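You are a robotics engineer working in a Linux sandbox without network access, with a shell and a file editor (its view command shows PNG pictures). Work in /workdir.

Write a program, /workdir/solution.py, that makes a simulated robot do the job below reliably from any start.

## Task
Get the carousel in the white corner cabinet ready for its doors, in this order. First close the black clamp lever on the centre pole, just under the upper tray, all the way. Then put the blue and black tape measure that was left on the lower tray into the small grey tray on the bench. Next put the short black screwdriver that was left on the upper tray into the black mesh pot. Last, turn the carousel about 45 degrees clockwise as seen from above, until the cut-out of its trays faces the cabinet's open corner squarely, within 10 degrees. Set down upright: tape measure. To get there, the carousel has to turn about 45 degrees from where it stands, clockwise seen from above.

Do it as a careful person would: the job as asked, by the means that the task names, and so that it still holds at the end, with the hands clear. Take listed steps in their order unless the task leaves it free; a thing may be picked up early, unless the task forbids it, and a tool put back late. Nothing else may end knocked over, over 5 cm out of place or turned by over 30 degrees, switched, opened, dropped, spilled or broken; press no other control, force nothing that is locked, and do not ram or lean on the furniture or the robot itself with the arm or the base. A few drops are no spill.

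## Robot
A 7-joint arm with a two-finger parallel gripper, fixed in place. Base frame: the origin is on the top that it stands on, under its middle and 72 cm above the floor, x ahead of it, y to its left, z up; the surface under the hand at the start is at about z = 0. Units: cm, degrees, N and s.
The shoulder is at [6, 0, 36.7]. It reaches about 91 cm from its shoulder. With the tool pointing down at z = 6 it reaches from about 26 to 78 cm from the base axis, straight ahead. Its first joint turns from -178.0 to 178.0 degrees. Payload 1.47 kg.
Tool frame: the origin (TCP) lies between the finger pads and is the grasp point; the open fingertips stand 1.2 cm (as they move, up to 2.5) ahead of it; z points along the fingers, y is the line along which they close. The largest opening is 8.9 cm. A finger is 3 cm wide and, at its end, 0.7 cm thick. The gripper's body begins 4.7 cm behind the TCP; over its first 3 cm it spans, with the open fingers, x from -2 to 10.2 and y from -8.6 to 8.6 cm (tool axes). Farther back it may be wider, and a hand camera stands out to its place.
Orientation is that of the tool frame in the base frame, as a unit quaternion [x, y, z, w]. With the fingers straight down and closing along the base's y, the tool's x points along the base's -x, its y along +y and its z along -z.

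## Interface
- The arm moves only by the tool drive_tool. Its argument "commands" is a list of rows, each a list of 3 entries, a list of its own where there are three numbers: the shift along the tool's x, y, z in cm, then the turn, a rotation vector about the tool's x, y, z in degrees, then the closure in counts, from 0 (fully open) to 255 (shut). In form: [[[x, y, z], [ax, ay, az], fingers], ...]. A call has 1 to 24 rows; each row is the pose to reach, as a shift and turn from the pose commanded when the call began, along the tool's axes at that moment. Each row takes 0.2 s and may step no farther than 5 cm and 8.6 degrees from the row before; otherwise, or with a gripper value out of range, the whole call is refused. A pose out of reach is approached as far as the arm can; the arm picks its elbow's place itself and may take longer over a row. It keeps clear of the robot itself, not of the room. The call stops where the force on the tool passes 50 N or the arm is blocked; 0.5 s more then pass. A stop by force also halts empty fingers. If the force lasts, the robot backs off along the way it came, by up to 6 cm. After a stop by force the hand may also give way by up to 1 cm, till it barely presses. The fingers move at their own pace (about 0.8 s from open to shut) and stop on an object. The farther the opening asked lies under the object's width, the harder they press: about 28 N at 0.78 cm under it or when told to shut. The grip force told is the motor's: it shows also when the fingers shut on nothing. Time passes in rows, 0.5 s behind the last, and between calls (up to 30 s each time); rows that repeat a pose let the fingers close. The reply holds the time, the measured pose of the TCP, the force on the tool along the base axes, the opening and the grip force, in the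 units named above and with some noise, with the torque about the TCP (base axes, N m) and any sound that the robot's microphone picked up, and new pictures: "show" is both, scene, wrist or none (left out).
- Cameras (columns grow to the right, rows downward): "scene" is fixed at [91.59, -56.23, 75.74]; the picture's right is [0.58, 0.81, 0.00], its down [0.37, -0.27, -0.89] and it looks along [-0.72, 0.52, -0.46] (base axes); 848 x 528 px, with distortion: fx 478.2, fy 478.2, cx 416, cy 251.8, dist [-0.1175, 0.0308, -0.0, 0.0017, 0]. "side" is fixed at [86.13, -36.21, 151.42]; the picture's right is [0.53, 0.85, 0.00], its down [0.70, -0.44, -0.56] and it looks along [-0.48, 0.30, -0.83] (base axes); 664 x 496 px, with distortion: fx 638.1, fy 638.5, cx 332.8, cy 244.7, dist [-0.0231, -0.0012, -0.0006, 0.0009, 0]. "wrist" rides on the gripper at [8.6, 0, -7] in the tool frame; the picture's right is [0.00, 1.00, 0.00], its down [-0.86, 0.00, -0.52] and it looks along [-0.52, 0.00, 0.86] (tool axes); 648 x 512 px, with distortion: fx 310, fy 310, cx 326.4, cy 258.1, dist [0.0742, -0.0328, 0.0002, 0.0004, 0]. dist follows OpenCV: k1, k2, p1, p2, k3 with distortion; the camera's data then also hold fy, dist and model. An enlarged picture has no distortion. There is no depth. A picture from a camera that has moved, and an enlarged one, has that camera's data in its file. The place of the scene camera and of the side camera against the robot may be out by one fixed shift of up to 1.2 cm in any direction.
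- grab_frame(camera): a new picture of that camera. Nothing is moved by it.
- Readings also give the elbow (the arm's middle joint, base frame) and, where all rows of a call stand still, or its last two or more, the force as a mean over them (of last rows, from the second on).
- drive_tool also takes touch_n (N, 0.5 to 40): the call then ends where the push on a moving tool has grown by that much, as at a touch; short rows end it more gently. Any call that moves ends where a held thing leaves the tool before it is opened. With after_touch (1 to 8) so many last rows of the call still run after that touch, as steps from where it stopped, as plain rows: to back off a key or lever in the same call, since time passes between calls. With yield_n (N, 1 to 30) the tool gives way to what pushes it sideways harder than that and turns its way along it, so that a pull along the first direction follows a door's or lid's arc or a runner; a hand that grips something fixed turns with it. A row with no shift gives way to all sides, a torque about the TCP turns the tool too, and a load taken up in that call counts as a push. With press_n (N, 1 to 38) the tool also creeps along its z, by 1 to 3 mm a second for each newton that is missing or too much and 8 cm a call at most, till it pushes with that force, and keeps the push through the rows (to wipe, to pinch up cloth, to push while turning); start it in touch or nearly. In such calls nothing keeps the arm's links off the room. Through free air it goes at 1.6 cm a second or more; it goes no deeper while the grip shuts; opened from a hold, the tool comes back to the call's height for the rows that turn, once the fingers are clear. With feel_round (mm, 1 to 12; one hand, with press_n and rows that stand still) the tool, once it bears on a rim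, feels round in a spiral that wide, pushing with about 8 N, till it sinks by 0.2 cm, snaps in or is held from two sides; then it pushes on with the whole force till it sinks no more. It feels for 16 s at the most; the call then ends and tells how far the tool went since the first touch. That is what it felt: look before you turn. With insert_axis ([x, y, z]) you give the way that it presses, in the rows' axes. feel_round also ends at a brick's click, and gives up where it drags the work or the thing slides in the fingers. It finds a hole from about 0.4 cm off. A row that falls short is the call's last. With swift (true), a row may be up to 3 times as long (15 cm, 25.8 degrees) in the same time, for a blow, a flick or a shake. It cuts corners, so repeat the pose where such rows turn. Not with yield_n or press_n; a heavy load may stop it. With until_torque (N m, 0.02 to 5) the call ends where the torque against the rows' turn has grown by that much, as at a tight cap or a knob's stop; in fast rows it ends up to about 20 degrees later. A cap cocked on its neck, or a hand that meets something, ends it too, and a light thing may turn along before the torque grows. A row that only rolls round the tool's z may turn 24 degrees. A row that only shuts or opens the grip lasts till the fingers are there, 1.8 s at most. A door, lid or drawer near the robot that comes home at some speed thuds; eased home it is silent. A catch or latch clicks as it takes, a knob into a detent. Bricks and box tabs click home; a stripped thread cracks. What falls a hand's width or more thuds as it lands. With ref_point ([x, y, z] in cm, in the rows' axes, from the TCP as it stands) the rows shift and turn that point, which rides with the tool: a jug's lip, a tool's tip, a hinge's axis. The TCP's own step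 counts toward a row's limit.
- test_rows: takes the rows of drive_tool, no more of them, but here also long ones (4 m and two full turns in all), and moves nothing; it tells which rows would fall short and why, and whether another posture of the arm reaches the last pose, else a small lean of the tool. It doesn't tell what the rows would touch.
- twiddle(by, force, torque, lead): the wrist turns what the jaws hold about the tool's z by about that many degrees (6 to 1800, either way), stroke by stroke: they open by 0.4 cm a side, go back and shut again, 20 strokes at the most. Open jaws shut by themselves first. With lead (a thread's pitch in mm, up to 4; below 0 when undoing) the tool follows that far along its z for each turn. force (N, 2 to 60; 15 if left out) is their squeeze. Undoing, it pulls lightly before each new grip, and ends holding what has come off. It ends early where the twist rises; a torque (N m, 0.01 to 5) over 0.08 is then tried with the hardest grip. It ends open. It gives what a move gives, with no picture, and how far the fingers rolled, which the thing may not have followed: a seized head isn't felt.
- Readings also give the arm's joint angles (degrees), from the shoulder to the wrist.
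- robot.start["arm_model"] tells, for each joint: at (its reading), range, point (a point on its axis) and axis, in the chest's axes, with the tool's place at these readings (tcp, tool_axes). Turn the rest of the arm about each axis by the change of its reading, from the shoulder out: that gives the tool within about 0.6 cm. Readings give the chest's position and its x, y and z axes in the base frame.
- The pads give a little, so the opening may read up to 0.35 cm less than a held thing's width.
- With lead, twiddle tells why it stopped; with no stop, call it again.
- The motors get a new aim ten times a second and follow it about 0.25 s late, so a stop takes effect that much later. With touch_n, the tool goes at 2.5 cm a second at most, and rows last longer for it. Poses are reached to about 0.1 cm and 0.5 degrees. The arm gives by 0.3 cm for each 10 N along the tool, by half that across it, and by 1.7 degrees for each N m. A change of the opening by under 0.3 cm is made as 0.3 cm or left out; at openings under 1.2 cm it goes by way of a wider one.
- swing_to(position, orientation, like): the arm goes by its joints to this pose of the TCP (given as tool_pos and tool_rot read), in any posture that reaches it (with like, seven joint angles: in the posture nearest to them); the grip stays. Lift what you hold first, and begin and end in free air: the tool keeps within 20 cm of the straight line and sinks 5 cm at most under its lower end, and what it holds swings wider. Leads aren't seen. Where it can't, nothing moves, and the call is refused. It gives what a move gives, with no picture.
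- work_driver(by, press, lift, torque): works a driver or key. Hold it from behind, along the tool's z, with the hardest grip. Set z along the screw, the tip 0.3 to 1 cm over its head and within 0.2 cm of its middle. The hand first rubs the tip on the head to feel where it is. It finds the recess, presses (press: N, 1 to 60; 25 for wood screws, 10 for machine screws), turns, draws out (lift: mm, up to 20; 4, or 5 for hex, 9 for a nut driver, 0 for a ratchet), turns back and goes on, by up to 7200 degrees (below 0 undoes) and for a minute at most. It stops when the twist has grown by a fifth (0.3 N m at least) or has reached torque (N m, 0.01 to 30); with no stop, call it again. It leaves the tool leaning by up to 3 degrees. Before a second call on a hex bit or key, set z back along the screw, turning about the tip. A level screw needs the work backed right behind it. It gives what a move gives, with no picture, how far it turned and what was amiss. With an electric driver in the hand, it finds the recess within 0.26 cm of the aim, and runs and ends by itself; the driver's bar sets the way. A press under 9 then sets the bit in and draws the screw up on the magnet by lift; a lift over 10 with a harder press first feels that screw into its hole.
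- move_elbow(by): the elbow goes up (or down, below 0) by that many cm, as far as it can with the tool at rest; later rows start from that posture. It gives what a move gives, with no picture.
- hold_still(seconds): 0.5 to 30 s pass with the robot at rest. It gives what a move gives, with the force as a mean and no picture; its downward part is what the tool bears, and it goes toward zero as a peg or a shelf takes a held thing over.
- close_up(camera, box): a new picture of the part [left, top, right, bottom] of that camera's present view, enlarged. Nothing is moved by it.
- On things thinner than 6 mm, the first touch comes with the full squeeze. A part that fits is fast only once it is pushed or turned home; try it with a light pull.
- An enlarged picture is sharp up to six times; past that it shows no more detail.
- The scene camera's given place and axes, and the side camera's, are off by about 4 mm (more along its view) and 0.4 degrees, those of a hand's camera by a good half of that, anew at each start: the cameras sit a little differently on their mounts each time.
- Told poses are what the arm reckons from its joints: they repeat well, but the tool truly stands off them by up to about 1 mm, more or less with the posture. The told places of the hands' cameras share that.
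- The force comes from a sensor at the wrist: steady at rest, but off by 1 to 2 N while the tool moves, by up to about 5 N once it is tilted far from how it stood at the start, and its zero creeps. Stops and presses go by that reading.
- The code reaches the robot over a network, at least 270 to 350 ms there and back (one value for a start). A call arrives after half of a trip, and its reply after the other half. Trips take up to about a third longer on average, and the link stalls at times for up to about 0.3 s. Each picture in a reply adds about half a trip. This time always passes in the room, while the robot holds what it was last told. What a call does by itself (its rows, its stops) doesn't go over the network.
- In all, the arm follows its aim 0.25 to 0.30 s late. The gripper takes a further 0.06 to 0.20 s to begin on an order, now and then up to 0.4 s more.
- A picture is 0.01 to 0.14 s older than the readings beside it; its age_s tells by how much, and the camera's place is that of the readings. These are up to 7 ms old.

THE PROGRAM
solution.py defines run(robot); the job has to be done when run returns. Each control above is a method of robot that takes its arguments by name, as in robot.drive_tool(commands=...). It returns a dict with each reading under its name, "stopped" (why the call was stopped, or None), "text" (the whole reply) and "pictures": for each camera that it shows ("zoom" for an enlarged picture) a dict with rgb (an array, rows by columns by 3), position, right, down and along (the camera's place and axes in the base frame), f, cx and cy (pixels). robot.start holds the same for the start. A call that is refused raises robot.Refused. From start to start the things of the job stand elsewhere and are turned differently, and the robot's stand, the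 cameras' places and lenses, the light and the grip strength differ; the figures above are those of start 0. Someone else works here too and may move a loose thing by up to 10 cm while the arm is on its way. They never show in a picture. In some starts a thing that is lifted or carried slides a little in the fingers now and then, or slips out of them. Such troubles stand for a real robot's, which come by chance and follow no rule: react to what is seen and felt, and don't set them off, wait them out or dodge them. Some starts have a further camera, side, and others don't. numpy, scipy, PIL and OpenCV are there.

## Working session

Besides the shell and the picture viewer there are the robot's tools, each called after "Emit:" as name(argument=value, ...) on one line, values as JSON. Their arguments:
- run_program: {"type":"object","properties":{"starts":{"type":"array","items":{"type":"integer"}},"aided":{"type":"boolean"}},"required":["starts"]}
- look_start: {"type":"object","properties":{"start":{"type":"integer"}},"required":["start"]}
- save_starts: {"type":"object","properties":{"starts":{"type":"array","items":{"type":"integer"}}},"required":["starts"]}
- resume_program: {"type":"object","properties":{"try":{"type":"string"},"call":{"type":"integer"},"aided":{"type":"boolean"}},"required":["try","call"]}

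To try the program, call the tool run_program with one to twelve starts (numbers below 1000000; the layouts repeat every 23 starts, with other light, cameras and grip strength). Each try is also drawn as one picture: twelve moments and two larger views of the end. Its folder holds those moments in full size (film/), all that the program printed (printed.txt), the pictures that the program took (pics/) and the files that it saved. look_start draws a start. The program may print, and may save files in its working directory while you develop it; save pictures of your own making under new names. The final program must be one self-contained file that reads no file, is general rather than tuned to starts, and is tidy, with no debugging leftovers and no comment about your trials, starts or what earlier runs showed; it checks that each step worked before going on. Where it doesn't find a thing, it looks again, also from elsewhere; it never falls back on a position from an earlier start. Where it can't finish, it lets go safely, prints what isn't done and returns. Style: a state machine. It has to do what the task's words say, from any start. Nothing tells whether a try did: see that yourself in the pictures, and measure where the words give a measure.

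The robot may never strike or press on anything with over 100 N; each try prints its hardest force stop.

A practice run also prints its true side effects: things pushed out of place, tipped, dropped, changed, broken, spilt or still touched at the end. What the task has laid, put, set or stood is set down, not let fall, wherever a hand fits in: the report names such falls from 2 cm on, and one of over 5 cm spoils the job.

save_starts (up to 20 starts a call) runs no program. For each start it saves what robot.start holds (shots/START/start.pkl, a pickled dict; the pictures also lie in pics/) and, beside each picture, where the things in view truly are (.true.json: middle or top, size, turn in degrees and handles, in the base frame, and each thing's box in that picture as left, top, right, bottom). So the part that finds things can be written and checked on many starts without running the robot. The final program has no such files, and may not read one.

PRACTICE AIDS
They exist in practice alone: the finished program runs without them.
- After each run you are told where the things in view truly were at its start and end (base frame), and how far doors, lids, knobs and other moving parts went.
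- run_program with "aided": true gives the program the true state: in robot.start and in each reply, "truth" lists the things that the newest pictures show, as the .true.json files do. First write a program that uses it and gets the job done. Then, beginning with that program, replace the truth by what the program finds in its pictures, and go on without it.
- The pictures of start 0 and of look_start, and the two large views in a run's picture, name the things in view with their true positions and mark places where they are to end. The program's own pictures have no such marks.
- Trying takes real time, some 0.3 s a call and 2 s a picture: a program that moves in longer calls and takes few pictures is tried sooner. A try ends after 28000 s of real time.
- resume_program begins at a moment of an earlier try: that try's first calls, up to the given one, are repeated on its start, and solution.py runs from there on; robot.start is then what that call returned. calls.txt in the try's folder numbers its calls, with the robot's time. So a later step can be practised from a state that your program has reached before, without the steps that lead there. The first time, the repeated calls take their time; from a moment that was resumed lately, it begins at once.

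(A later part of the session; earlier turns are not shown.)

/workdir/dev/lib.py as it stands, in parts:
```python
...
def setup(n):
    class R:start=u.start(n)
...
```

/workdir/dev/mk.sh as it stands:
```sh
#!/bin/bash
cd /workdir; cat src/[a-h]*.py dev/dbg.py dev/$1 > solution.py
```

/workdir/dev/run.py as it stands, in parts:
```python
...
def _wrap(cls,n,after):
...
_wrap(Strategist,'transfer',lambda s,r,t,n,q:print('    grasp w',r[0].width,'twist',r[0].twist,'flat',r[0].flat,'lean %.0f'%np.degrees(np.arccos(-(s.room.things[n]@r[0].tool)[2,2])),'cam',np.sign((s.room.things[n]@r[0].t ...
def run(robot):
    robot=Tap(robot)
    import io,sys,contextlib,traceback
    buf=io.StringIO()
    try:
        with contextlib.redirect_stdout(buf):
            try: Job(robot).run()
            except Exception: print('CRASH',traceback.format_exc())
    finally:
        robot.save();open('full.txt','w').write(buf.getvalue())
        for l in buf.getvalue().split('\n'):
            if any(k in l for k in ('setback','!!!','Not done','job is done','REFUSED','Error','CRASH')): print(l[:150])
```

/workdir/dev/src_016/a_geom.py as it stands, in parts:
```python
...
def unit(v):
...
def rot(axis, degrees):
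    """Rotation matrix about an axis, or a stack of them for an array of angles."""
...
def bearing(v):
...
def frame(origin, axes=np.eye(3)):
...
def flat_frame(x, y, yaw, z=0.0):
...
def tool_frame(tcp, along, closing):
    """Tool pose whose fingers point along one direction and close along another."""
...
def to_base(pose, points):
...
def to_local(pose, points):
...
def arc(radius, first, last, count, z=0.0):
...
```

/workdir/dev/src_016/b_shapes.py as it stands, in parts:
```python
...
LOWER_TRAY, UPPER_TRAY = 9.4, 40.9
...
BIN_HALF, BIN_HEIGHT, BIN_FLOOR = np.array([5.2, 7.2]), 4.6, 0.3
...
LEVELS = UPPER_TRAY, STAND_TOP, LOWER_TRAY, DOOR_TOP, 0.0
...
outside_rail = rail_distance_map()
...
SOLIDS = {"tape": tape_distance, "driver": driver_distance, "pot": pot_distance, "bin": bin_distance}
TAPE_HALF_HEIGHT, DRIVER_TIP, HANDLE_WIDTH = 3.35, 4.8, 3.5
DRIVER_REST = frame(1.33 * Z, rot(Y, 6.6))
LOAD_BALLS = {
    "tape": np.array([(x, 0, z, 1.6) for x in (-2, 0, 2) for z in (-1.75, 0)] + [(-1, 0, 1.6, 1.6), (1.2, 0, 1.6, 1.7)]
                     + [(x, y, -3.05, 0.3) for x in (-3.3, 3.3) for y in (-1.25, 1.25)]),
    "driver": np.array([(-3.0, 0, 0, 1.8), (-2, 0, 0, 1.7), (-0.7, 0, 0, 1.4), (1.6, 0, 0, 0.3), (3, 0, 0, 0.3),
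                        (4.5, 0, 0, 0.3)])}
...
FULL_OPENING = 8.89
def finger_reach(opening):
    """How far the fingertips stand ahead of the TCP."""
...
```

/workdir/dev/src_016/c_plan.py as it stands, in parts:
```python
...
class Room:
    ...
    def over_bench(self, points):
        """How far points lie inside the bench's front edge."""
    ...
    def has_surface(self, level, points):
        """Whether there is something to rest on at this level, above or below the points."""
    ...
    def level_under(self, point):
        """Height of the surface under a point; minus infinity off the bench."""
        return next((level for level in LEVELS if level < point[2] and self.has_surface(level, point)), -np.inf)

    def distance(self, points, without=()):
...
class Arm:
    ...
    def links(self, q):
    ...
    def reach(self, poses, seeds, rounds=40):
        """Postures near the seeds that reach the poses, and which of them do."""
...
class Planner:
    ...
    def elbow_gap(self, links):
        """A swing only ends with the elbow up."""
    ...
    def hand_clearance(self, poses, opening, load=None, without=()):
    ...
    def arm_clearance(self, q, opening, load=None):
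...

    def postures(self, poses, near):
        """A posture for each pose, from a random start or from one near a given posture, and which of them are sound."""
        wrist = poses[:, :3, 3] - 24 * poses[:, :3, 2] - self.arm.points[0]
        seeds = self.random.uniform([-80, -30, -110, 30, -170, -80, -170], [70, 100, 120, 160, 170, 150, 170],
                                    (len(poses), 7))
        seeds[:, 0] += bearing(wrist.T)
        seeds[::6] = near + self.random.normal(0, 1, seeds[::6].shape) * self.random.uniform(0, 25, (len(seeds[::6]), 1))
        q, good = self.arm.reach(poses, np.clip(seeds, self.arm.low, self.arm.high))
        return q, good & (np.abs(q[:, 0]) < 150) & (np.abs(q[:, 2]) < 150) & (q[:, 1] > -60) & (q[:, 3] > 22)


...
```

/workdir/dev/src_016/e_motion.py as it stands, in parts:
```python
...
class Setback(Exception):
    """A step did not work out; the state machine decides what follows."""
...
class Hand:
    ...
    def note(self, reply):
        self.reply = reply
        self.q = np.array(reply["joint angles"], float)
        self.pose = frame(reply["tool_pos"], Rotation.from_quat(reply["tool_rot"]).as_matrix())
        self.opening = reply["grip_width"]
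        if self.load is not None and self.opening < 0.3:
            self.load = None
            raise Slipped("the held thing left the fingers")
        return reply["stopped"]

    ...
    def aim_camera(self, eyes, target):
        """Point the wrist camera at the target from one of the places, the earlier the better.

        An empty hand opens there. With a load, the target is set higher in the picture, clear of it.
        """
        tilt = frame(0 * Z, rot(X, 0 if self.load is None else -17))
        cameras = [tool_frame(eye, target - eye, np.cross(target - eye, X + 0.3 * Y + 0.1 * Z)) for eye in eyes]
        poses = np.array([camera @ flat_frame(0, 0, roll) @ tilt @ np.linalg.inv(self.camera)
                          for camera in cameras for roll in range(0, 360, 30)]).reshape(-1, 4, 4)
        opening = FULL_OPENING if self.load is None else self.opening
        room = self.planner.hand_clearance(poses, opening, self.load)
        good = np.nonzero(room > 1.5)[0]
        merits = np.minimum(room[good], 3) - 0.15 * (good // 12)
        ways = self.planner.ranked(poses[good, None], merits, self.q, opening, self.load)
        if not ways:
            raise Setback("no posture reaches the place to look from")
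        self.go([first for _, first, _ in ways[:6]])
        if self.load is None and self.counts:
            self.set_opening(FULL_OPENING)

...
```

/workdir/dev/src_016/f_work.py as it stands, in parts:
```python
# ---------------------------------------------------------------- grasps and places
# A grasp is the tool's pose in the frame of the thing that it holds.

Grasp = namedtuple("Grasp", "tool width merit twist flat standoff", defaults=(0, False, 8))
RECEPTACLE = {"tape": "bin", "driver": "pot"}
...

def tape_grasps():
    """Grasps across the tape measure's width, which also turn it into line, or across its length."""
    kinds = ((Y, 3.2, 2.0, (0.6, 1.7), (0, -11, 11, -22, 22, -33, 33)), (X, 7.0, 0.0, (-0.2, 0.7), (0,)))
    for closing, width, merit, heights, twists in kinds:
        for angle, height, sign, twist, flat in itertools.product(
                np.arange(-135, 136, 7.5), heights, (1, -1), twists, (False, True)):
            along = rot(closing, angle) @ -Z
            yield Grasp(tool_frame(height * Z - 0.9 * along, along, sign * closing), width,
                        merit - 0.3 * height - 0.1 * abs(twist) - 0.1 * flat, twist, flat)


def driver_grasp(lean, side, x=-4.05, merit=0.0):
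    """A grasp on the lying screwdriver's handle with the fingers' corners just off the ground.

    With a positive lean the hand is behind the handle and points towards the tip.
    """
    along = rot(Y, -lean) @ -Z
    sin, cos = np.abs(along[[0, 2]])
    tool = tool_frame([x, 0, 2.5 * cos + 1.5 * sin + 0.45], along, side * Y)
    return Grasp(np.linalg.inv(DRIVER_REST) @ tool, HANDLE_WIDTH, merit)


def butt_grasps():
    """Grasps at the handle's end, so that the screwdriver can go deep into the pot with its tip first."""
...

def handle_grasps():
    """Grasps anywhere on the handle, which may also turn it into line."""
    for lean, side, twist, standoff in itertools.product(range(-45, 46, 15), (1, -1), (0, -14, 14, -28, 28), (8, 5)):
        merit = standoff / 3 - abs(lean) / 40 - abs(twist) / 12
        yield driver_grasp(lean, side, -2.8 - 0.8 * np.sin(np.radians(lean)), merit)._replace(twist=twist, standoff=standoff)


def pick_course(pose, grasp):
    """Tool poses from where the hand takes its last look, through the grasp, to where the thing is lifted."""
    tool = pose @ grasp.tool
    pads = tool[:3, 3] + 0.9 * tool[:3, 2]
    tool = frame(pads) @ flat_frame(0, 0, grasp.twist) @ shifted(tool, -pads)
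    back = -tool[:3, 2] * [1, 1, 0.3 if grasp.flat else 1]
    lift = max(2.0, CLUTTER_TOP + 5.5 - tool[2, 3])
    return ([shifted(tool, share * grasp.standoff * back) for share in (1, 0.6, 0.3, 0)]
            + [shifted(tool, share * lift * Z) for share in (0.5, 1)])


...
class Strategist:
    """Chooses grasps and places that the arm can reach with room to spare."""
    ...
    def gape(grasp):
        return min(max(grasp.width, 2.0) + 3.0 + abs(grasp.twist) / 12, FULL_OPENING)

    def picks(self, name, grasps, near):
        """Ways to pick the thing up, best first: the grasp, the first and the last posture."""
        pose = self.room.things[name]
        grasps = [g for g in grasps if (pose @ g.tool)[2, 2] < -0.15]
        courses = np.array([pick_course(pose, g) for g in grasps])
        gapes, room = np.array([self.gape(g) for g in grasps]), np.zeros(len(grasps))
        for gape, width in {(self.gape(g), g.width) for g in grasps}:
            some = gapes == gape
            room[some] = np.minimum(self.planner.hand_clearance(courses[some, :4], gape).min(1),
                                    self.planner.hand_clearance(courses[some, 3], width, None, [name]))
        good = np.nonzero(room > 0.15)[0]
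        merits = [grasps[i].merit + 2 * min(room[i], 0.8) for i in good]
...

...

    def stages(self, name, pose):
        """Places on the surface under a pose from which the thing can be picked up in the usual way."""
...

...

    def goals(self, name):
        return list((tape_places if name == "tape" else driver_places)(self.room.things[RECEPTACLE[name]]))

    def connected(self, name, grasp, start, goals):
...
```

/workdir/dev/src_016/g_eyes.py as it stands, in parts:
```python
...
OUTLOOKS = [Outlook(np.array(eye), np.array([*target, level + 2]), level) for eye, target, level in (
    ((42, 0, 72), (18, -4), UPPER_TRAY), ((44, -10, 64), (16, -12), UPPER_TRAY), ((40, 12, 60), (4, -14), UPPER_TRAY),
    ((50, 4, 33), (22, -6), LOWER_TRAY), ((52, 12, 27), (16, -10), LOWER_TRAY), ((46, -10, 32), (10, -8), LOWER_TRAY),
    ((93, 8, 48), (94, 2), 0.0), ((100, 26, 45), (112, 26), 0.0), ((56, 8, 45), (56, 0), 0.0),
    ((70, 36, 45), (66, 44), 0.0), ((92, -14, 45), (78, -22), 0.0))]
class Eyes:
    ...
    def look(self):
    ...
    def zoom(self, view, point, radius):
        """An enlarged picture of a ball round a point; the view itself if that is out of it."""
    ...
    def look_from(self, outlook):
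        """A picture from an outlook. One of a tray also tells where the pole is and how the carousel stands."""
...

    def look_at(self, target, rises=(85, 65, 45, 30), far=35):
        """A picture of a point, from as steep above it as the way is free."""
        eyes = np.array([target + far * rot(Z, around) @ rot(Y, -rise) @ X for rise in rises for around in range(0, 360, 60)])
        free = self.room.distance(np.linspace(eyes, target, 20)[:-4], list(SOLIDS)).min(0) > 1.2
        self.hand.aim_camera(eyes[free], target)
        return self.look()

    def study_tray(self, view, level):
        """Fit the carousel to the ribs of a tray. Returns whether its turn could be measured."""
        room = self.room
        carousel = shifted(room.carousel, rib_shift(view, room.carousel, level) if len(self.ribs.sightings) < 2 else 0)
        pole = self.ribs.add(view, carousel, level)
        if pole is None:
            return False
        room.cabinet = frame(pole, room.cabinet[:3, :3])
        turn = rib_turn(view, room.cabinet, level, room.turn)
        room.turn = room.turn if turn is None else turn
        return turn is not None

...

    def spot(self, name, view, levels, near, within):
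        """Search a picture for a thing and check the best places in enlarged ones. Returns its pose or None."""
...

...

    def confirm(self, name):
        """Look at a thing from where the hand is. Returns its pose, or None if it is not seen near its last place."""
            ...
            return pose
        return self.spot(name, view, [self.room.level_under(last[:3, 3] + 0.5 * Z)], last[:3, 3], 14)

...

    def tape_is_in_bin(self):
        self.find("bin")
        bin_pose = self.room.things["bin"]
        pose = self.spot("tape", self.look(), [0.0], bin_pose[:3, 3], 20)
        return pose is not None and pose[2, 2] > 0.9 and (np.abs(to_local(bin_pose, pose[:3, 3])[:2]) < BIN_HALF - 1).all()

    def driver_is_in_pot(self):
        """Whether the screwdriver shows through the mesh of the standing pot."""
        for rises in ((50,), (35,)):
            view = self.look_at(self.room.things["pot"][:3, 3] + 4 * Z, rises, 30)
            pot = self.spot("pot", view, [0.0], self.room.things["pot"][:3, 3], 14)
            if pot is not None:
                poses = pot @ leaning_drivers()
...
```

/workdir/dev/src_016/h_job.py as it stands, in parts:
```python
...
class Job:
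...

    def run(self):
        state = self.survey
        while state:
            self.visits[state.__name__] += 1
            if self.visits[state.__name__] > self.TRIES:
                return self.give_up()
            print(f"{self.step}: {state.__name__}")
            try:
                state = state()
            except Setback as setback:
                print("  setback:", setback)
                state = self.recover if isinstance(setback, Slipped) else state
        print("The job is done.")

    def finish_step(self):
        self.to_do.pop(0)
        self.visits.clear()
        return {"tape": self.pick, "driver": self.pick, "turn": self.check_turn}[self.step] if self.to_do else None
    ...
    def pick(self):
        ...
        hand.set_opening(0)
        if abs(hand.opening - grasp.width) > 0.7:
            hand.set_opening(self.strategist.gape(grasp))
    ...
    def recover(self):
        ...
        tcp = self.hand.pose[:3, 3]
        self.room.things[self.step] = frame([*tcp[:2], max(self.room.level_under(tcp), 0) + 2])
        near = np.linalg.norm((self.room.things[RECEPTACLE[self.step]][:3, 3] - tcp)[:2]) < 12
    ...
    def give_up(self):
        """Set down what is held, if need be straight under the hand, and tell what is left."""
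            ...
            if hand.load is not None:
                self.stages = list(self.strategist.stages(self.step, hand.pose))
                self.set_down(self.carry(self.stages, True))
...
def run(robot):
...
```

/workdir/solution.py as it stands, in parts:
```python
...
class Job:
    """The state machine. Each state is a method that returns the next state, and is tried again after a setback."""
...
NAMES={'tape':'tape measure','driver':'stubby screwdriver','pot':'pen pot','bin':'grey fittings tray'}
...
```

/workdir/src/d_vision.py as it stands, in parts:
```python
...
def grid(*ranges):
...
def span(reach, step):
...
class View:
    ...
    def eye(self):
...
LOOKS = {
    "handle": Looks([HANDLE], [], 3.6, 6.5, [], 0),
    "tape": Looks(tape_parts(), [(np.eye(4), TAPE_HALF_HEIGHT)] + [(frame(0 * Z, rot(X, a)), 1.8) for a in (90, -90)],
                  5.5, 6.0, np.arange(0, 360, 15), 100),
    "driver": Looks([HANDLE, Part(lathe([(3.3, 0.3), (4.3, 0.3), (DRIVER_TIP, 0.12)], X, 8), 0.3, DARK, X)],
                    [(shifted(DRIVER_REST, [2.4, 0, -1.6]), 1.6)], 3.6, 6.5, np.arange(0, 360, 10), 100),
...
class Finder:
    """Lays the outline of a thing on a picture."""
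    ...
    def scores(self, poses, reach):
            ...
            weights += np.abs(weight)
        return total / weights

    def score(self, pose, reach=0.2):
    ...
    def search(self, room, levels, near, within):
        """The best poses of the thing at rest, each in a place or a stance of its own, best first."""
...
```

```bash
cd /workdir; python - <<'EOF'
def sub(p,pairs):
    s=open(p).read()
    for a,b in pairs:
        assert s.count(a)==1,(p,a,s.count(a))
        s=s.replace(a,b)
    open(p,'w').write(s)
def between(p,a,b):
    s=open(p).read();return s[s.index(a):s.index(b)]

sub('src/d_vision.py',[("        return total / weights\n","        return total / np.maximum(weights, 0.45 * sum(abs(part.weight) for part in self.looks.parts))\n")])

sub('src/c_plan.py',[('''        """Height of the surface under a point; minus infinity off the bench."""
        return next((level for level in LEVELS if level < point[2] and self.has_surface(level, point)), -np.inf)
''','''        """Height of the surface at or under a point; that of the bench where there is none."""
        return next((level for level in LEVELS if level < point[2] + 0.5 and self.has_surface(level, point)), 0.0)
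'''),
('''    def postures(self, poses, near):''','''    def within_reach(self, poses, near, opening):
        """For each pose, whether the arm can stand there in free air."""
        q, good = self.postures(np.repeat(poses, 6, axis=0), near)
        good[good] = (self.arm_clearance(q[good], opening) > 0.5) & (self.elbow_gap(self.arm.links(q[good])) > 0)
        return good.reshape(-1, 6).any(1)

    def postures(self, poses, near):''')])

sub('src/e_motion.py',[("self.opening < 0.3:","self.opening < 0.1:"),
(between('src/e_motion.py','        An empty hand opens there.','        opening = FULL_OPENING if self.load is None'),
'''        If it can be, the target is set high in the picture, clear of the fingers. An empty hand opens there.
        """
        cameras = [tool_frame(eye, target - eye, np.cross(target - eye, X + 0.3 * Y + 0.1 * Z)) for eye in eyes]
        choices = grid(range(len(eyes)), range(0, 360, 30), (-16, 0) if self.load is None else (-16,))
        poses = np.array([cameras[i] @ frame(0 * Z, rot(Z, roll) @ rot(X, tilt)) @ np.linalg.inv(self.camera)
                          for i, roll, tilt in choices]).reshape(-1, 4, 4)
'''),
("        merits = np.minimum(room[good], 3) - 0.15 * (good // 12)\n","        merits = np.minimum(room[good], 3) - choices[good] @ [0.15, 0, 0.1]\n")])

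p='src/f_work.py'
sub(p,[('''Grasp = namedtuple("Grasp", "tool width merit twist flat standoff", defaults=(0, False, 8))''',
'''# It may begin twisted, come in flat from its standoff, and open by its gap beyond the width.

Grasp = namedtuple("Grasp", "tool width merit twist flat standoff gap", defaults=(0, False, 8, 3.0))'''),
("that it holds.\n\n# It may","that it holds.\n# It may"),
(between(p,'def tape_grasps():','def driver_grasp('),'''def tape_grasps(up):
    """Grasps across the tape measure's width, which also turn it into line, or across its length or height."""
    kinds = ((Y, 3.2, 2.0, (0.6, 1.7), (0, -11, 11, -22, 22, -33, 33)), (X, 7.0, 0.0, (-0.2, 0.7), (0,)),
             (Z, 6.7, 0.0, (-0.2, 0.7), (0,)))
    for closing, width, merit, heights, twists in (kind for kind in kinds if abs(kind[0] @ up) < 0.5):
        for angle, height, sign, twist, flat in itertools.product(span(75, 7.5), heights, (1, -1), twists, (False, True)):
            along = rot(closing, angle) @ -up
            worth = merit - 0.3 * height - 0.1 * abs(twist) - 0.1 * flat + 2 * min(-along[2], 0.65)
            yield Grasp(tool_frame(height * up - 0.9 * along, along, sign * closing), width, worth, twist, flat)


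'''),
(between(p,'def handle_grasps():','def pick_course('),'''def shifting_grasps():
    """Grasps that only serve to lay the screwdriver better: on the handle, on the shank, or on the handle's two ends."""
    for lean, side, standoff in itertools.product(range(-45, 46, 15), (1, -1), (8, 5)):
        merit = standoff / 3 - abs(lean) / 40
        handle = driver_grasp(lean, side, -2.8 - 0.8 * np.sin(np.radians(lean)), merit)._replace(standoff=standoff)
        yield from (handle._replace(twist=twist, merit=merit - abs(twist) / 12) for twist in (0, -14, 14, -28, 28))
        yield handle._replace(gap=1.3, merit=merit - 1)
        if abs(lean) <= 15:
            shank = driver_grasp(lean, side, 2.6 - 2.5 * np.sin(np.radians(lean)), merit - 2)
            yield from (shank._replace(width=0.6, standoff=standoff, gap=gap) for gap in (2.4, 1.3))
        along = rot(X, lean) @ rot(Y, -6.6) @ -Z
        ends = tool_frame(0.45 * X - 2.7 * along, along, side * X) @ frame(-2.5 * side * Y)
        yield from (Grasp(ends, 4.95, merit - 3, 0, False, standoff, gap) for gap in (2.0, 1.0))


'''),
("return min(max(grasp.width, 2.0) + 3.0 + abs(grasp.twist) / 12, FULL_OPENING)","return min(grasp.width + grasp.gap + abs(grasp.twist) / 12, FULL_OPENING)"),
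('''        grasps = [g for g in grasps if (pose @ g.tool)[2, 2] < -0.15]
''',''),
("            some = gapes == gape\n","            some = (gapes == gape) & np.array([g.width == width for g in grasps])\n"),
(between(p,'    def stages(self, name, pose):','    def goals(self, name):'),'''    def stages(self, name, point, near):
        """Places round a point, or by the receptacle, from which the thing can be picked up in the usual way."""
        room, stages, tools = self.room, [], []
        for middle in (point, room.things[RECEPTACLE[name]][:3, 3]):
            level = room.level_under(middle)
            turns = span(40, 10) if level in (LOWER_TRAY, UPPER_TRAY) else span(180, 30)[1:]
            for spot in grid(span(16, 4), span(16, 4), [0]) + [*middle[:2], level]:
                around = spot + arc(7, 0, 330, 12)
                if room.has_surface(level, around).all() and all(room.level_under(p) == level for p in around):
                    for turn, (rest, usual, merit) in itertools.product(turns, STAGINGS[name]):
                        ground = frame(spot, rot(Z, 190 + turn) @ room.cabinet[:3, :3])
                        far = np.linalg.norm((spot - point)[:2])
                        stages.append((ground @ rest, merit - 0.05 * far - 0.02 * min(abs(turn), 40)))
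                        tools.append(ground @ usual)
        if not stages:
            return []
        good = np.nonzero(self.planner.hand_clearance(tools, FULL_OPENING, None, [name]) > 0.3)[0]
        return [stages[i] for i in good[self.planner.within_reach(np.array(tools)[good], near, FULL_OPENING)]]

    def transfer(self, name, near):
        """A grasp, a posture to begin it from, and the stages to choose from if the thing first has to be laid better."""
        pose = self.room.things[name]
        rough = list(tape_grasps(pose[2, :3]) if name == "tape" else shifting_grasps())
        direct = [g for g in rough if g.tool[2, 2] < -0.25] if name == "tape" else list(butt_grasps())
        for grasps, staged in ((direct, False), (rough, True)):
            goals = self.stages(name, pose[:3, 3], near) if staged else self.goals(name)
            for grasp, first, last in self.picks(name, grasps, near) if goals else []:
                ways = self.places(name, goals, grasp, last, staged)
                if ways and self.connected(name, grasp, last, [q for _, q in ways]):
                    return grasp, first, goals if staged else None
        raise Setback(f"no way was found to move the {name}")

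'''),
('''def pick_course(pose, grasp):''','''def tape_staging(axes, height, merit):
    return frame(height * Z, axes), tool_frame([-0.6, 0, height + 1.4], rot(Y, -48) @ -Z, -Y), merit


# How a thing is laid so that a hand that comes along x can take it straight to its receptacle: its pose, the tool's, a merit.
STAGINGS = {"driver": [(DRIVER_REST, DRIVER_REST @ driver_grasp(32, -1).tool, 0.0)],
            "tape": [tape_staging(np.eye(3), TAPE_HALF_HEIGHT, 1.0)]
            + [tape_staging(rot(Z, -a) @ rot(X, a), TAPE_HALF_WIDTH, 0.0) for a in (90, -90)]}


def pick_course(pose, grasp):''')])
sub('src/b_shapes.py',[("TAPE_HALF_HEIGHT, DRIVER_TIP, HANDLE_WIDTH = 3.35, 4.8, 3.5","TAPE_HALF_HEIGHT, TAPE_HALF_WIDTH, DRIVER_TIP, HANDLE_WIDTH = 3.35, 1.8, 4.8, 3.5")])
sub('src/d_vision.py',[("rot(X, a)), 1.8) for a in (90, -90)]","rot(X, a)), TAPE_HALF_WIDTH) for a in (90, -90)]")])

p='src/g_eyes.py'
sub(p,[(between(p,'    def look_at(self','    def study_tray('),'''    def look_at(self, target, rises=(85, 65, 45, 30), far=35):
        """A picture of a point, from as steep above it as the way is free, and not from where the camera is now."""
        eyes = np.array([target + far * rot(Z, around) @ rot(Y, -rise) @ X for rise in rises for around in range(0, 360, 30)])
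        free = self.room.distance(np.linspace(eyes, target, 20)[:-4], list(SOLIDS)).min(0) > 1.2
        new = unit(eyes - target) @ unit((self.hand.pose @ self.hand.camera)[:3, 3] - target) < 0.96
        self.hand.aim_camera(eyes[free & new], target)
        return self.look()

    def glance(self, place):
        """A picture from an outlook or of a point; None if the camera cannot get there."""
        try:
            return self.look_from(place) if isinstance(place, Outlook) else self.look_at(place)
        except Slipped:
            raise
        except Setback:
            return None

'''),
(between(p,'    def spot(self','    def confirm(self'),'''    def sightings(self, name, view, levels, near, within):
        """Search a picture for a thing and check the best places in enlarged ones: poses, and by how much they are sure."""
        for rough in Finder(name, view).search(self.room, levels, near, within)[:2]:
            middle = rough[:3, 3] + 4.5 * Z * (name == "pot")
            finder = Finder(name, self.zoom(view, middle, LOOKS[name].size + 1))
            fits = finder.search(self.room, [self.room.level_under(rough[:3, 3])], rough[:3, 3], 3)
            pose = max(map(finder.refine, [rough, *fits[:2]]), key=finder.score)
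            yield pose, finder.score(pose) - self.SURE[name]

    def spot(self, name, view, levels, near, within):
        """The thing's pose if a picture shows it for sure, else None."""
        for pose, surety in self.sightings(name, view, levels, near, within):
            if surety > 0:
                self.room.things[name] = pose
                return pose
        return None

    def places_to_look(self, name):
        """Where the thing was last, or where the task says it is, and then more places."""
        last, home = self.room.things.get(name), self.HOME[name]
        places = [outlook for outlook in OUTLOOKS if outlook.level == home]
        if last is None:
            return places
        at = to_local(self.room.cabinet, last[:3, 3])
        others = sorted(OUTLOOKS, key=lambda outlook: np.linalg.norm(outlook.target - at))
        if self.room.level_under(last[:3, 3]) == home and np.linalg.norm(places[0].target - at) < 22:
            return [places[0], last[:3, 3], *places[1:], *(outlook for outlook in others if outlook.level < home)]
        return [last[:3, 3], *(outlook for outlook in others if outlook.level <= max(home, at[2]))]

    def find(self, name):
        """Look for a thing. What is doubtful, or not where it belongs, gets a second look from another side."""
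        home, dismissed = self.HOME[name], []
        levels = [level for level in LEVELS if level <= home + 1] if name in self.room.things else [home]
        for view in filter(None, map(self.glance, self.places_to_look(name))):
            doubtful = []
            for pose, surety in self.sightings(name, view, levels, view.eye + 30 * view.pose[:3, 2], 55):
                if surety > 0.05 and self.room.level_under(pose[:3, 3]) == home:
                    self.room.things[name] = pose
                    return pose
                if surety > -0.15 and all(np.linalg.norm(pose[:3, 3] - p) > 4 for p in dismissed + doubtful):
                    doubtful.append(pose[:3, 3])
            for point in doubtful:
                view = self.glance(point)
                if view is not None and self.spot(name, view, levels, point, 10) is not None:
                    return self.room.things[name]
            dismissed += doubtful
        raise Setback(f"the {name} was not found")

'''),
("[self.room.level_under(last[:3, 3] + 0.5 * Z)], last[:3, 3], 14)","[self.room.level_under(last[:3, 3])], last[:3, 3], 14)"),
(between(p,'    def tape_is_in_bin(self','    def driver_is_in_pot('),'''    def tape_is_in_bin(self):
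        """Whether the tape measure stands upright in the grey tray."""
        for rises in ((70,), (55,), (85,)):
            middle = self.room.things["bin"][:3, 3]
            view = self.look_at(middle + 3 * Z, rises, 28)
            bin_pose = self.spot("bin", view, [0.0], middle, 14)
            pose = None if bin_pose is None else self.spot("tape", view, [0.0], bin_pose[:3, 3], 16)
            if pose is not None:
                return pose[2, 2] > 0.9 and (np.abs(to_local(bin_pose, pose[:3, 3])[:2]) < BIN_HALF - 1).all()
        return False

''')])
p='src/h_job.py'
sub(p,[('''    def run(self):
        state = self.survey
        while state:
            self.visits[state.__name__] += 1
            if self.visits[state.__name__] > self.TRIES:
                return self.give_up()
            print(f"{self.step}: {state.__name__}")
            try:
                state = state()
            except Setback as setback:
                print("  setback:", setback)
                state = self.recover if isinstance(setback, Slipped) else state
        print("The job is done.")
''','''    def run(self):
        state = self.survey
        try:
            while state and self.visits[state.__name__] < self.TRIES:
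                self.visits[state.__name__] += 1
                print(f"{self.step}: {state.__name__}")
                try:
                    state = state()
                except Setback as setback:
                    print("  setback:", setback)
                    state = self.recover if isinstance(setback, Slipped) else state
        finally:
            if self.to_do:
                self.give_up()
            else:
                print("The job is done.")
'''),
("if abs(hand.opening - grasp.width) > 0.7:","if abs(hand.opening - grasp.width) > min(0.7, 0.8 * grasp.width):"),
("max(self.room.level_under(tcp), 0) + 2]","self.room.level_under(tcp) + 2]"),
("self.stages = list(self.strategist.stages(self.step, hand.pose))","self.stages = self.strategist.stages(self.step, hand.pose[:3, 3], hand.q)")])
EOF
cd dev; python - <<'EOF'
from lib import *
np.set_printoptions(precision=1,suppress=True,linewidth=200)
D=[];T=[]
for n in range(23):
    room,arm,pl,q=setup(n);D.append(to_local(room.cabinet,room.things['driver'][:3,3])[:2]);T.append(to_local(room.cabinet,room.things['tape'][:3,3])[:2])
print(np.array(D).T,np.array(T).T,sep='\n')
for g in shifting_grasps():
    if g.width>4 and g.standoff==8 and g.gap==2 and g.tool[0,1]>0:
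        tips=to_base(g.tool,[[0,s*2.475,finger_reach(4.95)] for s in(1,-1)]);print(np.round(tips,2).tolist(), np.round(g.tool[:3,2],2).tolist())
EOF
cat g8.py
```

```text
[[ 23.5  20.8  26.   17.7  16.1  33.8  17.2  11.9  28.9  26.7  16.   27.3  26.4  25.1  19.1  34.9  26.8  22.   27.7  18.2  12.9  16.8  21.4]
 [ -7.7 -12.9  -0.9  -1.8  -9.3  -3.8  -2.3 -10.7  -3.3  -0.1   1.8 -10.2 -14.8 -10.1 -10.6  -1.2 -12.3   3.8 -13.3  -1.2 -14.2  -6.3  -4.8]]
[[ 33.8  33.5  15.2  31.5  23.9  29.5  23.4  15.7  20.7  26.1  21.6  32.6  13.   31.   26.1  29.4  17.   19.6  28.4  31.3  11.9  20.2  26.5]
 [ -0.4  -1.1  -3.2 -13.3 -11.1 -15.   -3.7   1.4 -11.2  -3.1  -5.2  -7.4  -7.1  -7.   -6.7   2.4 -12.2 -10.   -3.1  -0.8  -4.  -10.4 -15.4]]
[[0.37, 0.32, 0.32], [-4.55, -0.08, -0.08]] [0.11, -0.7, -0.7]
[[0.37, 0.23, 0.4], [-4.55, -0.06, -0.1]] [0.11, -0.5, -0.86]
[[0.37, 0.12, 0.44], [-4.55, -0.03, -0.11]] [0.11, -0.26, -0.96]
[[0.37, 0.0, 0.46], [-4.55, 0.0, -0.11]] [0.11, 0.0, -0.99]
[[0.37, -0.12, 0.44], [-4.55, 0.03, -0.11]] [0.11, 0.26, -0.96]
[[0.37, -0.23, 0.4], [-4.55, 0.06, -0.1]] [0.11, 0.5, -0.86]
[[0.37, -0.32, 0.32], [-4.55, 0.08, -0.08]] [0.11, 0.7, -0.7]
import os
from lib import *
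from multiprocessing import Pool
cv2.setNumThreads(1)
def one(a):
    n,name=a
    room,arm,pl,q0=setup(n);room.lever_opening=0;S=Strategist(pl);t0=time.time()
    if name=='driver': room.things['tape']=room.things['bin']@frame(3.65*Z)
    P=room.things[name];c=np.linalg.inv(room.cabinet)@P;o='%2d %s (%.0f %.0f) yaw %4.0f '%(n,name,c[0,3],c[1,3],bearing(c[:3,0]))
    for k in range(3):
        try: g,first,st=S.transfer(name,q0)
        except Setback as e: o+=' FAIL';break
        T=pick_course(room.things[name],g)[3];room_=pl.hand_clearance(np.array(pick_course(room.things[name],g)[:4]),S.gape(g)).min()
        last=arm.reach(pick_course(room.things[name],g)[-1],first)[0][0]
        P=room.things.pop(name);w=S.places(name,st or S.goals(name),g,last,bool(st));goal=w[0][0]@np.linalg.inv(g.tool)
        o+='| w%.0f tw%d lean %.0f cam%+d gap %.1f -> tool %.0f '%(g.width,g.twist,np.degrees(np.arccos(-T[2,2])),np.sign(T[2,0]),room_,np.degrees(np.arccos(-w[0][0][2,2])))
        if not st:
            o+='gap %.2f tip %.1f'%(pl.hand_clearance(w[0][0],g.width+RELEASE_GAP[name]),to_base(goal,4.8*X)[2]);break
        o+='STAGED';room.things[name]=goal
    return o+' %.1fs'%(time.time()-t0)
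if __name__=='__main__':
    for r in Pool(2).imap(one,[(n,k) for k in sys.argv[1:] for n in eval(os.environ.get("N","range(23)"))]): print(r,flush=True)
```

```bash
cd /workdir/dev; cat > g12.py <<'EOF'
import os
from lib import *
from multiprocessing import Pool
cv2.setNumThreads(1)
def one(a):
    seed,name,mode=a;R=np.random.default_rng(seed);n=seed%23
    room,arm,pl,q0=setup(n);room.lever_opening=0;S=Strategist(pl);t0=time.time()
    if name=='driver': room.things['tape']=room.things['bin']@frame(3.65*Z)
    del room.things[name]
    while 1:
        if 'bench' in mode: lev=0;x,y=R.uniform(35,110),R.uniform(-35,35)
        else: lev=UPPER_TRAY if name=='driver' else LOWER_TRAY;x,y=R.uniform(10,40),R.uniform(-22,12)
        rest=DRIVER_REST if name=='driver' else (frame(3.35*Z) if 'up' in mode else frame(1.8*Z,rot(X,R.choice([90,-90]))))
        P=room.cabinet@flat_frame(x,y,R.uniform(0,360),lev)@rest
        if not room.has_surface(lev,P[:3,3]) or room.over_bench(P[:3,3])<4 or room.level_under(P[:3,3]*[1,1,0]+(lev+12)*Z)!=lev: continue
        b=LOAD_BALLS[name];pts=to_base(P,b[:,:3])
        if lev: gap=(-outside_rail(to_local(room.carousel,pts))-b[:,3]).min()
        else: gap=(room.distance(pts*[1,1,0]+3*Z)-np.minimum(b[:,3],2.9)).min()
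        if gap>0 and (gap<(0.5 if seed%2 else 3) or 'rail' not in mode): break
    room.things[name]=P;c=np.linalg.inv(room.cabinet)@P;o='%3d L%2d %s (%.0f %.0f) yaw %4.0f gap %.1f '%(seed,n,name,c[0,3],c[1,3],bearing(c[:3,0]),gap)
    for k in range(3):
        try: g,first,st=S.transfer(name,q0)
        except Setback as e: o+=' FAIL';break
        T=pick_course(room.things[name],g)[3]
        last=arm.reach(pick_course(room.things[name],g)[-1],first)[0][0]
        P=room.things.pop(name);w=S.places(name,st or S.goals(name),g,last,bool(st))
        if not w: o+=' NOPLACE';break
        goal=w[0][0]@np.linalg.inv(g.tool)
        o+='| w%.1f g%.1f lean %.0f '%(g.width,g.gap,np.degrees(np.arccos(-T[2,2])))
        if not st: break
        o+='STAGE z%.0f '%goal[2,3];room.things[name]=goal
    return o+' %.0fs'%(time.time()-t0)
if __name__=='__main__':
    res=list(Pool(2).imap(one,[(s,sys.argv[1],sys.argv[2]) for s in eval(sys.argv[3])]))
    for r in res:
        if 'FAIL' in r or 'NOPL' in r or len(sys.argv)>4 or r.count('STAGE')>1: print(r)
    print(Counter(' '.join(w for w in r.split() if w[0]=='w' or w in('FAIL','NOPLACE') or w[0]=='z') for r in res), max(float(r.split()[-1][:-1]) for r in res))
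EOF
OMP_NUM_THREADS=1 timeout 560 python g12.py driver rail "range(60)"
```

```text
 55 L 9 driver (18 4) yaw -145 gap 0.1  FAIL 0s
 59 L13 driver (16 1) yaw  -33 gap 0.1  FAIL 1s
Counter({'w5.0 z42 w3.5': 20, 'w0.6 z42 w3.5': 17, 'w3.5 z42 w3.5': 12, 'w3.5': 9, 'FAIL': 2}) 8.0
```

```bash
cd /workdir/dev; export OMP_NUM_THREADS=1; echo lying; timeout 280 python g12.py tape lie "range(30)"; echo lying rail; timeout 280 python g12.py tape lierail "range(24)"
```

```text
lying
  8 L 8 tape (21 -18) yaw   87 gap 7.6  FAIL 22s
 14 L14 tape (29 -3) yaw  -86 gap 7.3  FAIL 2s
 17 L17 tape (16 -9) yaw  154 gap 9.2  FAIL 7s
 18 L18 tape (22 2) yaw   30 gap 1.8  FAIL 2s
 19 L19 tape (19 2) yaw  -79 gap 1.2  FAIL 2s
 27 L 4 tape (31 -11) yaw  116 gap 2.5  FAIL 3s
Counter({'w6.7 z11 w7.0': 7, 'w6.7 z2 w7.0': 6, 'w7.0': 6, 'FAIL': 6, 'w7.0 z2 w7.0': 5}) 24.0
lying rail
  0 L 0 tape (22 3) yaw  -24 gap 1.5  FAIL 1s
  1 L 1 tape (16 1) yaw   57 gap 0.0  FAIL 2s
  2 L 2 tape (28 3) yaw   68 gap 1.7  FAIL 1s
  3 L 3 tape (36 -5) yaw  -80 gap 0.3  FAIL 1s
  5 L 5 tape (26 4) yaw   42 gap 0.2  FAIL 1s
  6 L 6 tape (20 1) yaw   19 gap 2.5  FAIL 2s
  7 L 7 tape (26 4) yaw  -33 gap 0.4  FAIL 1s
  8 L 8 tape (34 -8) yaw -147 gap 0.3  FAIL 1s
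  9 L 9 tape (36 -7) yaw  -65 gap 0.5  FAIL 1s
 10 L10 tape (35 -8) yaw  -63 gap 0.5  FAIL 1s
 11 L11 tape (16 2) yaw  104 gap 0.1  FAIL 1s
 12 L12 tape (28 2) yaw -167 gap 1.7  FAIL 2s
 14 L14 tape (20 4) yaw  -63 gap 0.4  FAIL 1s
 15 L15 tape (34 -7) yaw  -68 gap 0.3  FAIL 2s
 16 L16 tape (29 -21) yaw  -45 gap 0.5  FAIL 1s
 17 L17 tape (18 3) yaw   -2 gap 0.2  FAIL 1s
 18 L18 tape (22 2) yaw   30 gap 1.8  FAIL 1s
 19 L19 tape (33 -12) yaw  104 gap 0.4  FAIL 2s
 20 L20 tape (31 4) yaw  -91 gap 0.0  FAIL 1s
 21 L21 tape (30 -20) yaw  137 gap 0.0  FAIL 1s
 23 L 0 tape (33 -17) yaw -160 gap 0.1  FAIL 1s
Counter({'FAIL': 21, 'w7.0': 2, 'w6.7 z2 w7.0': 1}) 8.0
```

```bash
cd /workdir/dev; export OMP_NUM_THREADS=1; echo up rail; timeout 200 python g12.py tape uprail "range(24)"; echo lying bench; timeout 200 python g12.py tape bench "range(24)";  echo driver bench; timeout 170 python g12.py driver bench "range(24)"
```

```text
up rail
  3 L 3 tape (19 3) yaw -100 gap 0.1  FAIL 8s
  7 L 7 tape (10 -1) yaw  -75 gap 0.4  FAIL 9s
  9 L 9 tape (19 3) yaw  101 gap 0.1  FAIL 9s
 13 L13 tape (36 -9) yaw   96 gap 0.2  FAIL 1s
 16 L16 tape (34 -16) yaw -110 gap 0.8  FAIL 3s
 17 L17 tape (37 -7) yaw   94 gap 0.0  FAIL 1s
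 18 L18 tape (22 2) yaw  101 gap 1.7  FAIL 11s
Counter({'w3.2': 14, 'FAIL': 7, 'w7.0': 3}) 11.0
lying bench
  2 L 2 tape (39 -16) yaw -158 gap 1.0  FAIL 1s
  3 L 3 tape (41 -18) yaw -150 gap 1.2  FAIL 1s
  5 L 5 tape (38 -32) yaw -125 gap 1.3  FAIL 1s
  6 L 6 tape (109 9) yaw -117 gap 0.1  FAIL 1s
  7 L 7 tape (47 8) yaw   13 gap 1.3 | w6.7 g3.0 lean 30 STAGE z2 | w6.7 g3.0 lean 30 STAGE z2 | w6.7 g3.0 lean 30 STAGE z2  10s
  8 L 8 tape (81 -3) yaw   80 gap 0.3  FAIL 1s
  9 L 9 tape (40 -35) yaw  -61 gap 1.3  FAIL 2s
 10 L10 tape (98 -5) yaw  -63 gap 0.7 | w6.7 g3.0 lean 15 STAGE z2 | w7.0 g3.0 lean 15 STAGE z2 | w7.0 g3.0 lean 15 STAGE z2  10s
 11 L11 tape (45 -0) yaw   10 gap 1.3  FAIL 1s
 12 L12 tape (106 30) yaw   23 gap 0.1 | w7.0 g3.0 lean 7 STAGE z2 | w7.0 g3.0 lean 15 STAGE z2 | w7.0 g3.0 lean 8 STAGE z2  8s
 13 L13 tape (41 31) yaw -139 gap 0.3  FAIL 1s
 16 L16 tape (86 6) yaw  -97 gap 0.6  FAIL 1s
 23 L 0 tape (51 15) yaw  149 gap 1.3 | w7.0 g3.0 lean 8 STAGE z2 | w7.0 g3.0 lean 15 STAGE z2 | w7.0 g3.0 lean 15 STAGE z2  13s
Counter({'FAIL': 9, 'w7.0 z2 w7.0': 6, 'w6.7 z2 w7.0': 4, 'w7.0 z2 w7.0 z2 w7.0 z2': 2, 'w6.7 z2 w6.7 z2 w6.7 z2': 1, 'w6.7 z2 w7.0 z2 w7.0 z2': 1, 'w7.0': 1}) 13.0
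driver bench
  3 L 3 driver (41 -18) yaw  -72 gap 1.2  FAIL 0s
  6 L 6 driver (44 -31) yaw  -54 gap 0.9  FAIL 1s
  8 L 8 driver (64 8) yaw  163 gap 0.4  FAIL 0s
 12 L12 driver (40 31) yaw -126 gap 0.5  FAIL 0s
 13 L13 driver (41 -4) yaw  -66 gap 1.2  FAIL 0s
 19 L19 driver (40 -13) yaw -101 gap 1.2  FAIL 0s
 22 L22 driver (84 -3) yaw   -4 gap 0.7  FAIL 0s
Counter({'w3.5': 8, 'FAIL': 7, 'w5.0 z1 w3.5': 5, 'w3.5 z1 w3.5': 4}) 5.0/workdir/dev/g12.py:29: RuntimeWarning: invalid value encountered in arccos
  o+='| w%.1f g%.1f lean %.0f '%(g.width,g.gap,np.degrees(np.arccos(-T[2,2])))
```

```bash
cd /workdir/dev; export OMP_NUM_THREADS=1; timeout 500 python g8.py driver tape | awk '{f+=/FAIL/; s+=/STAGED/; n++} /FAIL/{print} END{print n,"plans",s,"staged",f,"failed"}'
python - <<'EOF'
s=open('/workdir/dev/run.py').read()
s=s.replace("def run(robot):","""def _inhand(job,r,t,*a):
    T={t['name']:t for t in job.hand.robot.log[-1]['truth'] or []}
def _peek(s,r,t,n):
    T={t['name']:t for t in s.robot.log[-1]['truth'] or []};k=NAMES['tape' if n=='bin' else 'driver']
    if k in T and JOB: 
        d=to_local(s.hand.pose,T[k]['centre'])-np.linalg.inv(JOB[0].grasp.tool)[:3,3]
        print('    inhand',np.round(d,2),'!!! slid' if np.linalg.norm(d)>0.6 else '')
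_wrap(Eyes,'peek',_peek)
JOB=[]
def run(robot):""").replace("try: Job(robot).run()","try: JOB[:]=[Job(robot)];JOB[0].run()")
open('/workdir/dev/run.py','w').write(s)
EOF
bash mk.sh run.py; python -m py_compile ../solution.py
```

```text
46 plans 9 staged 0 failed
```

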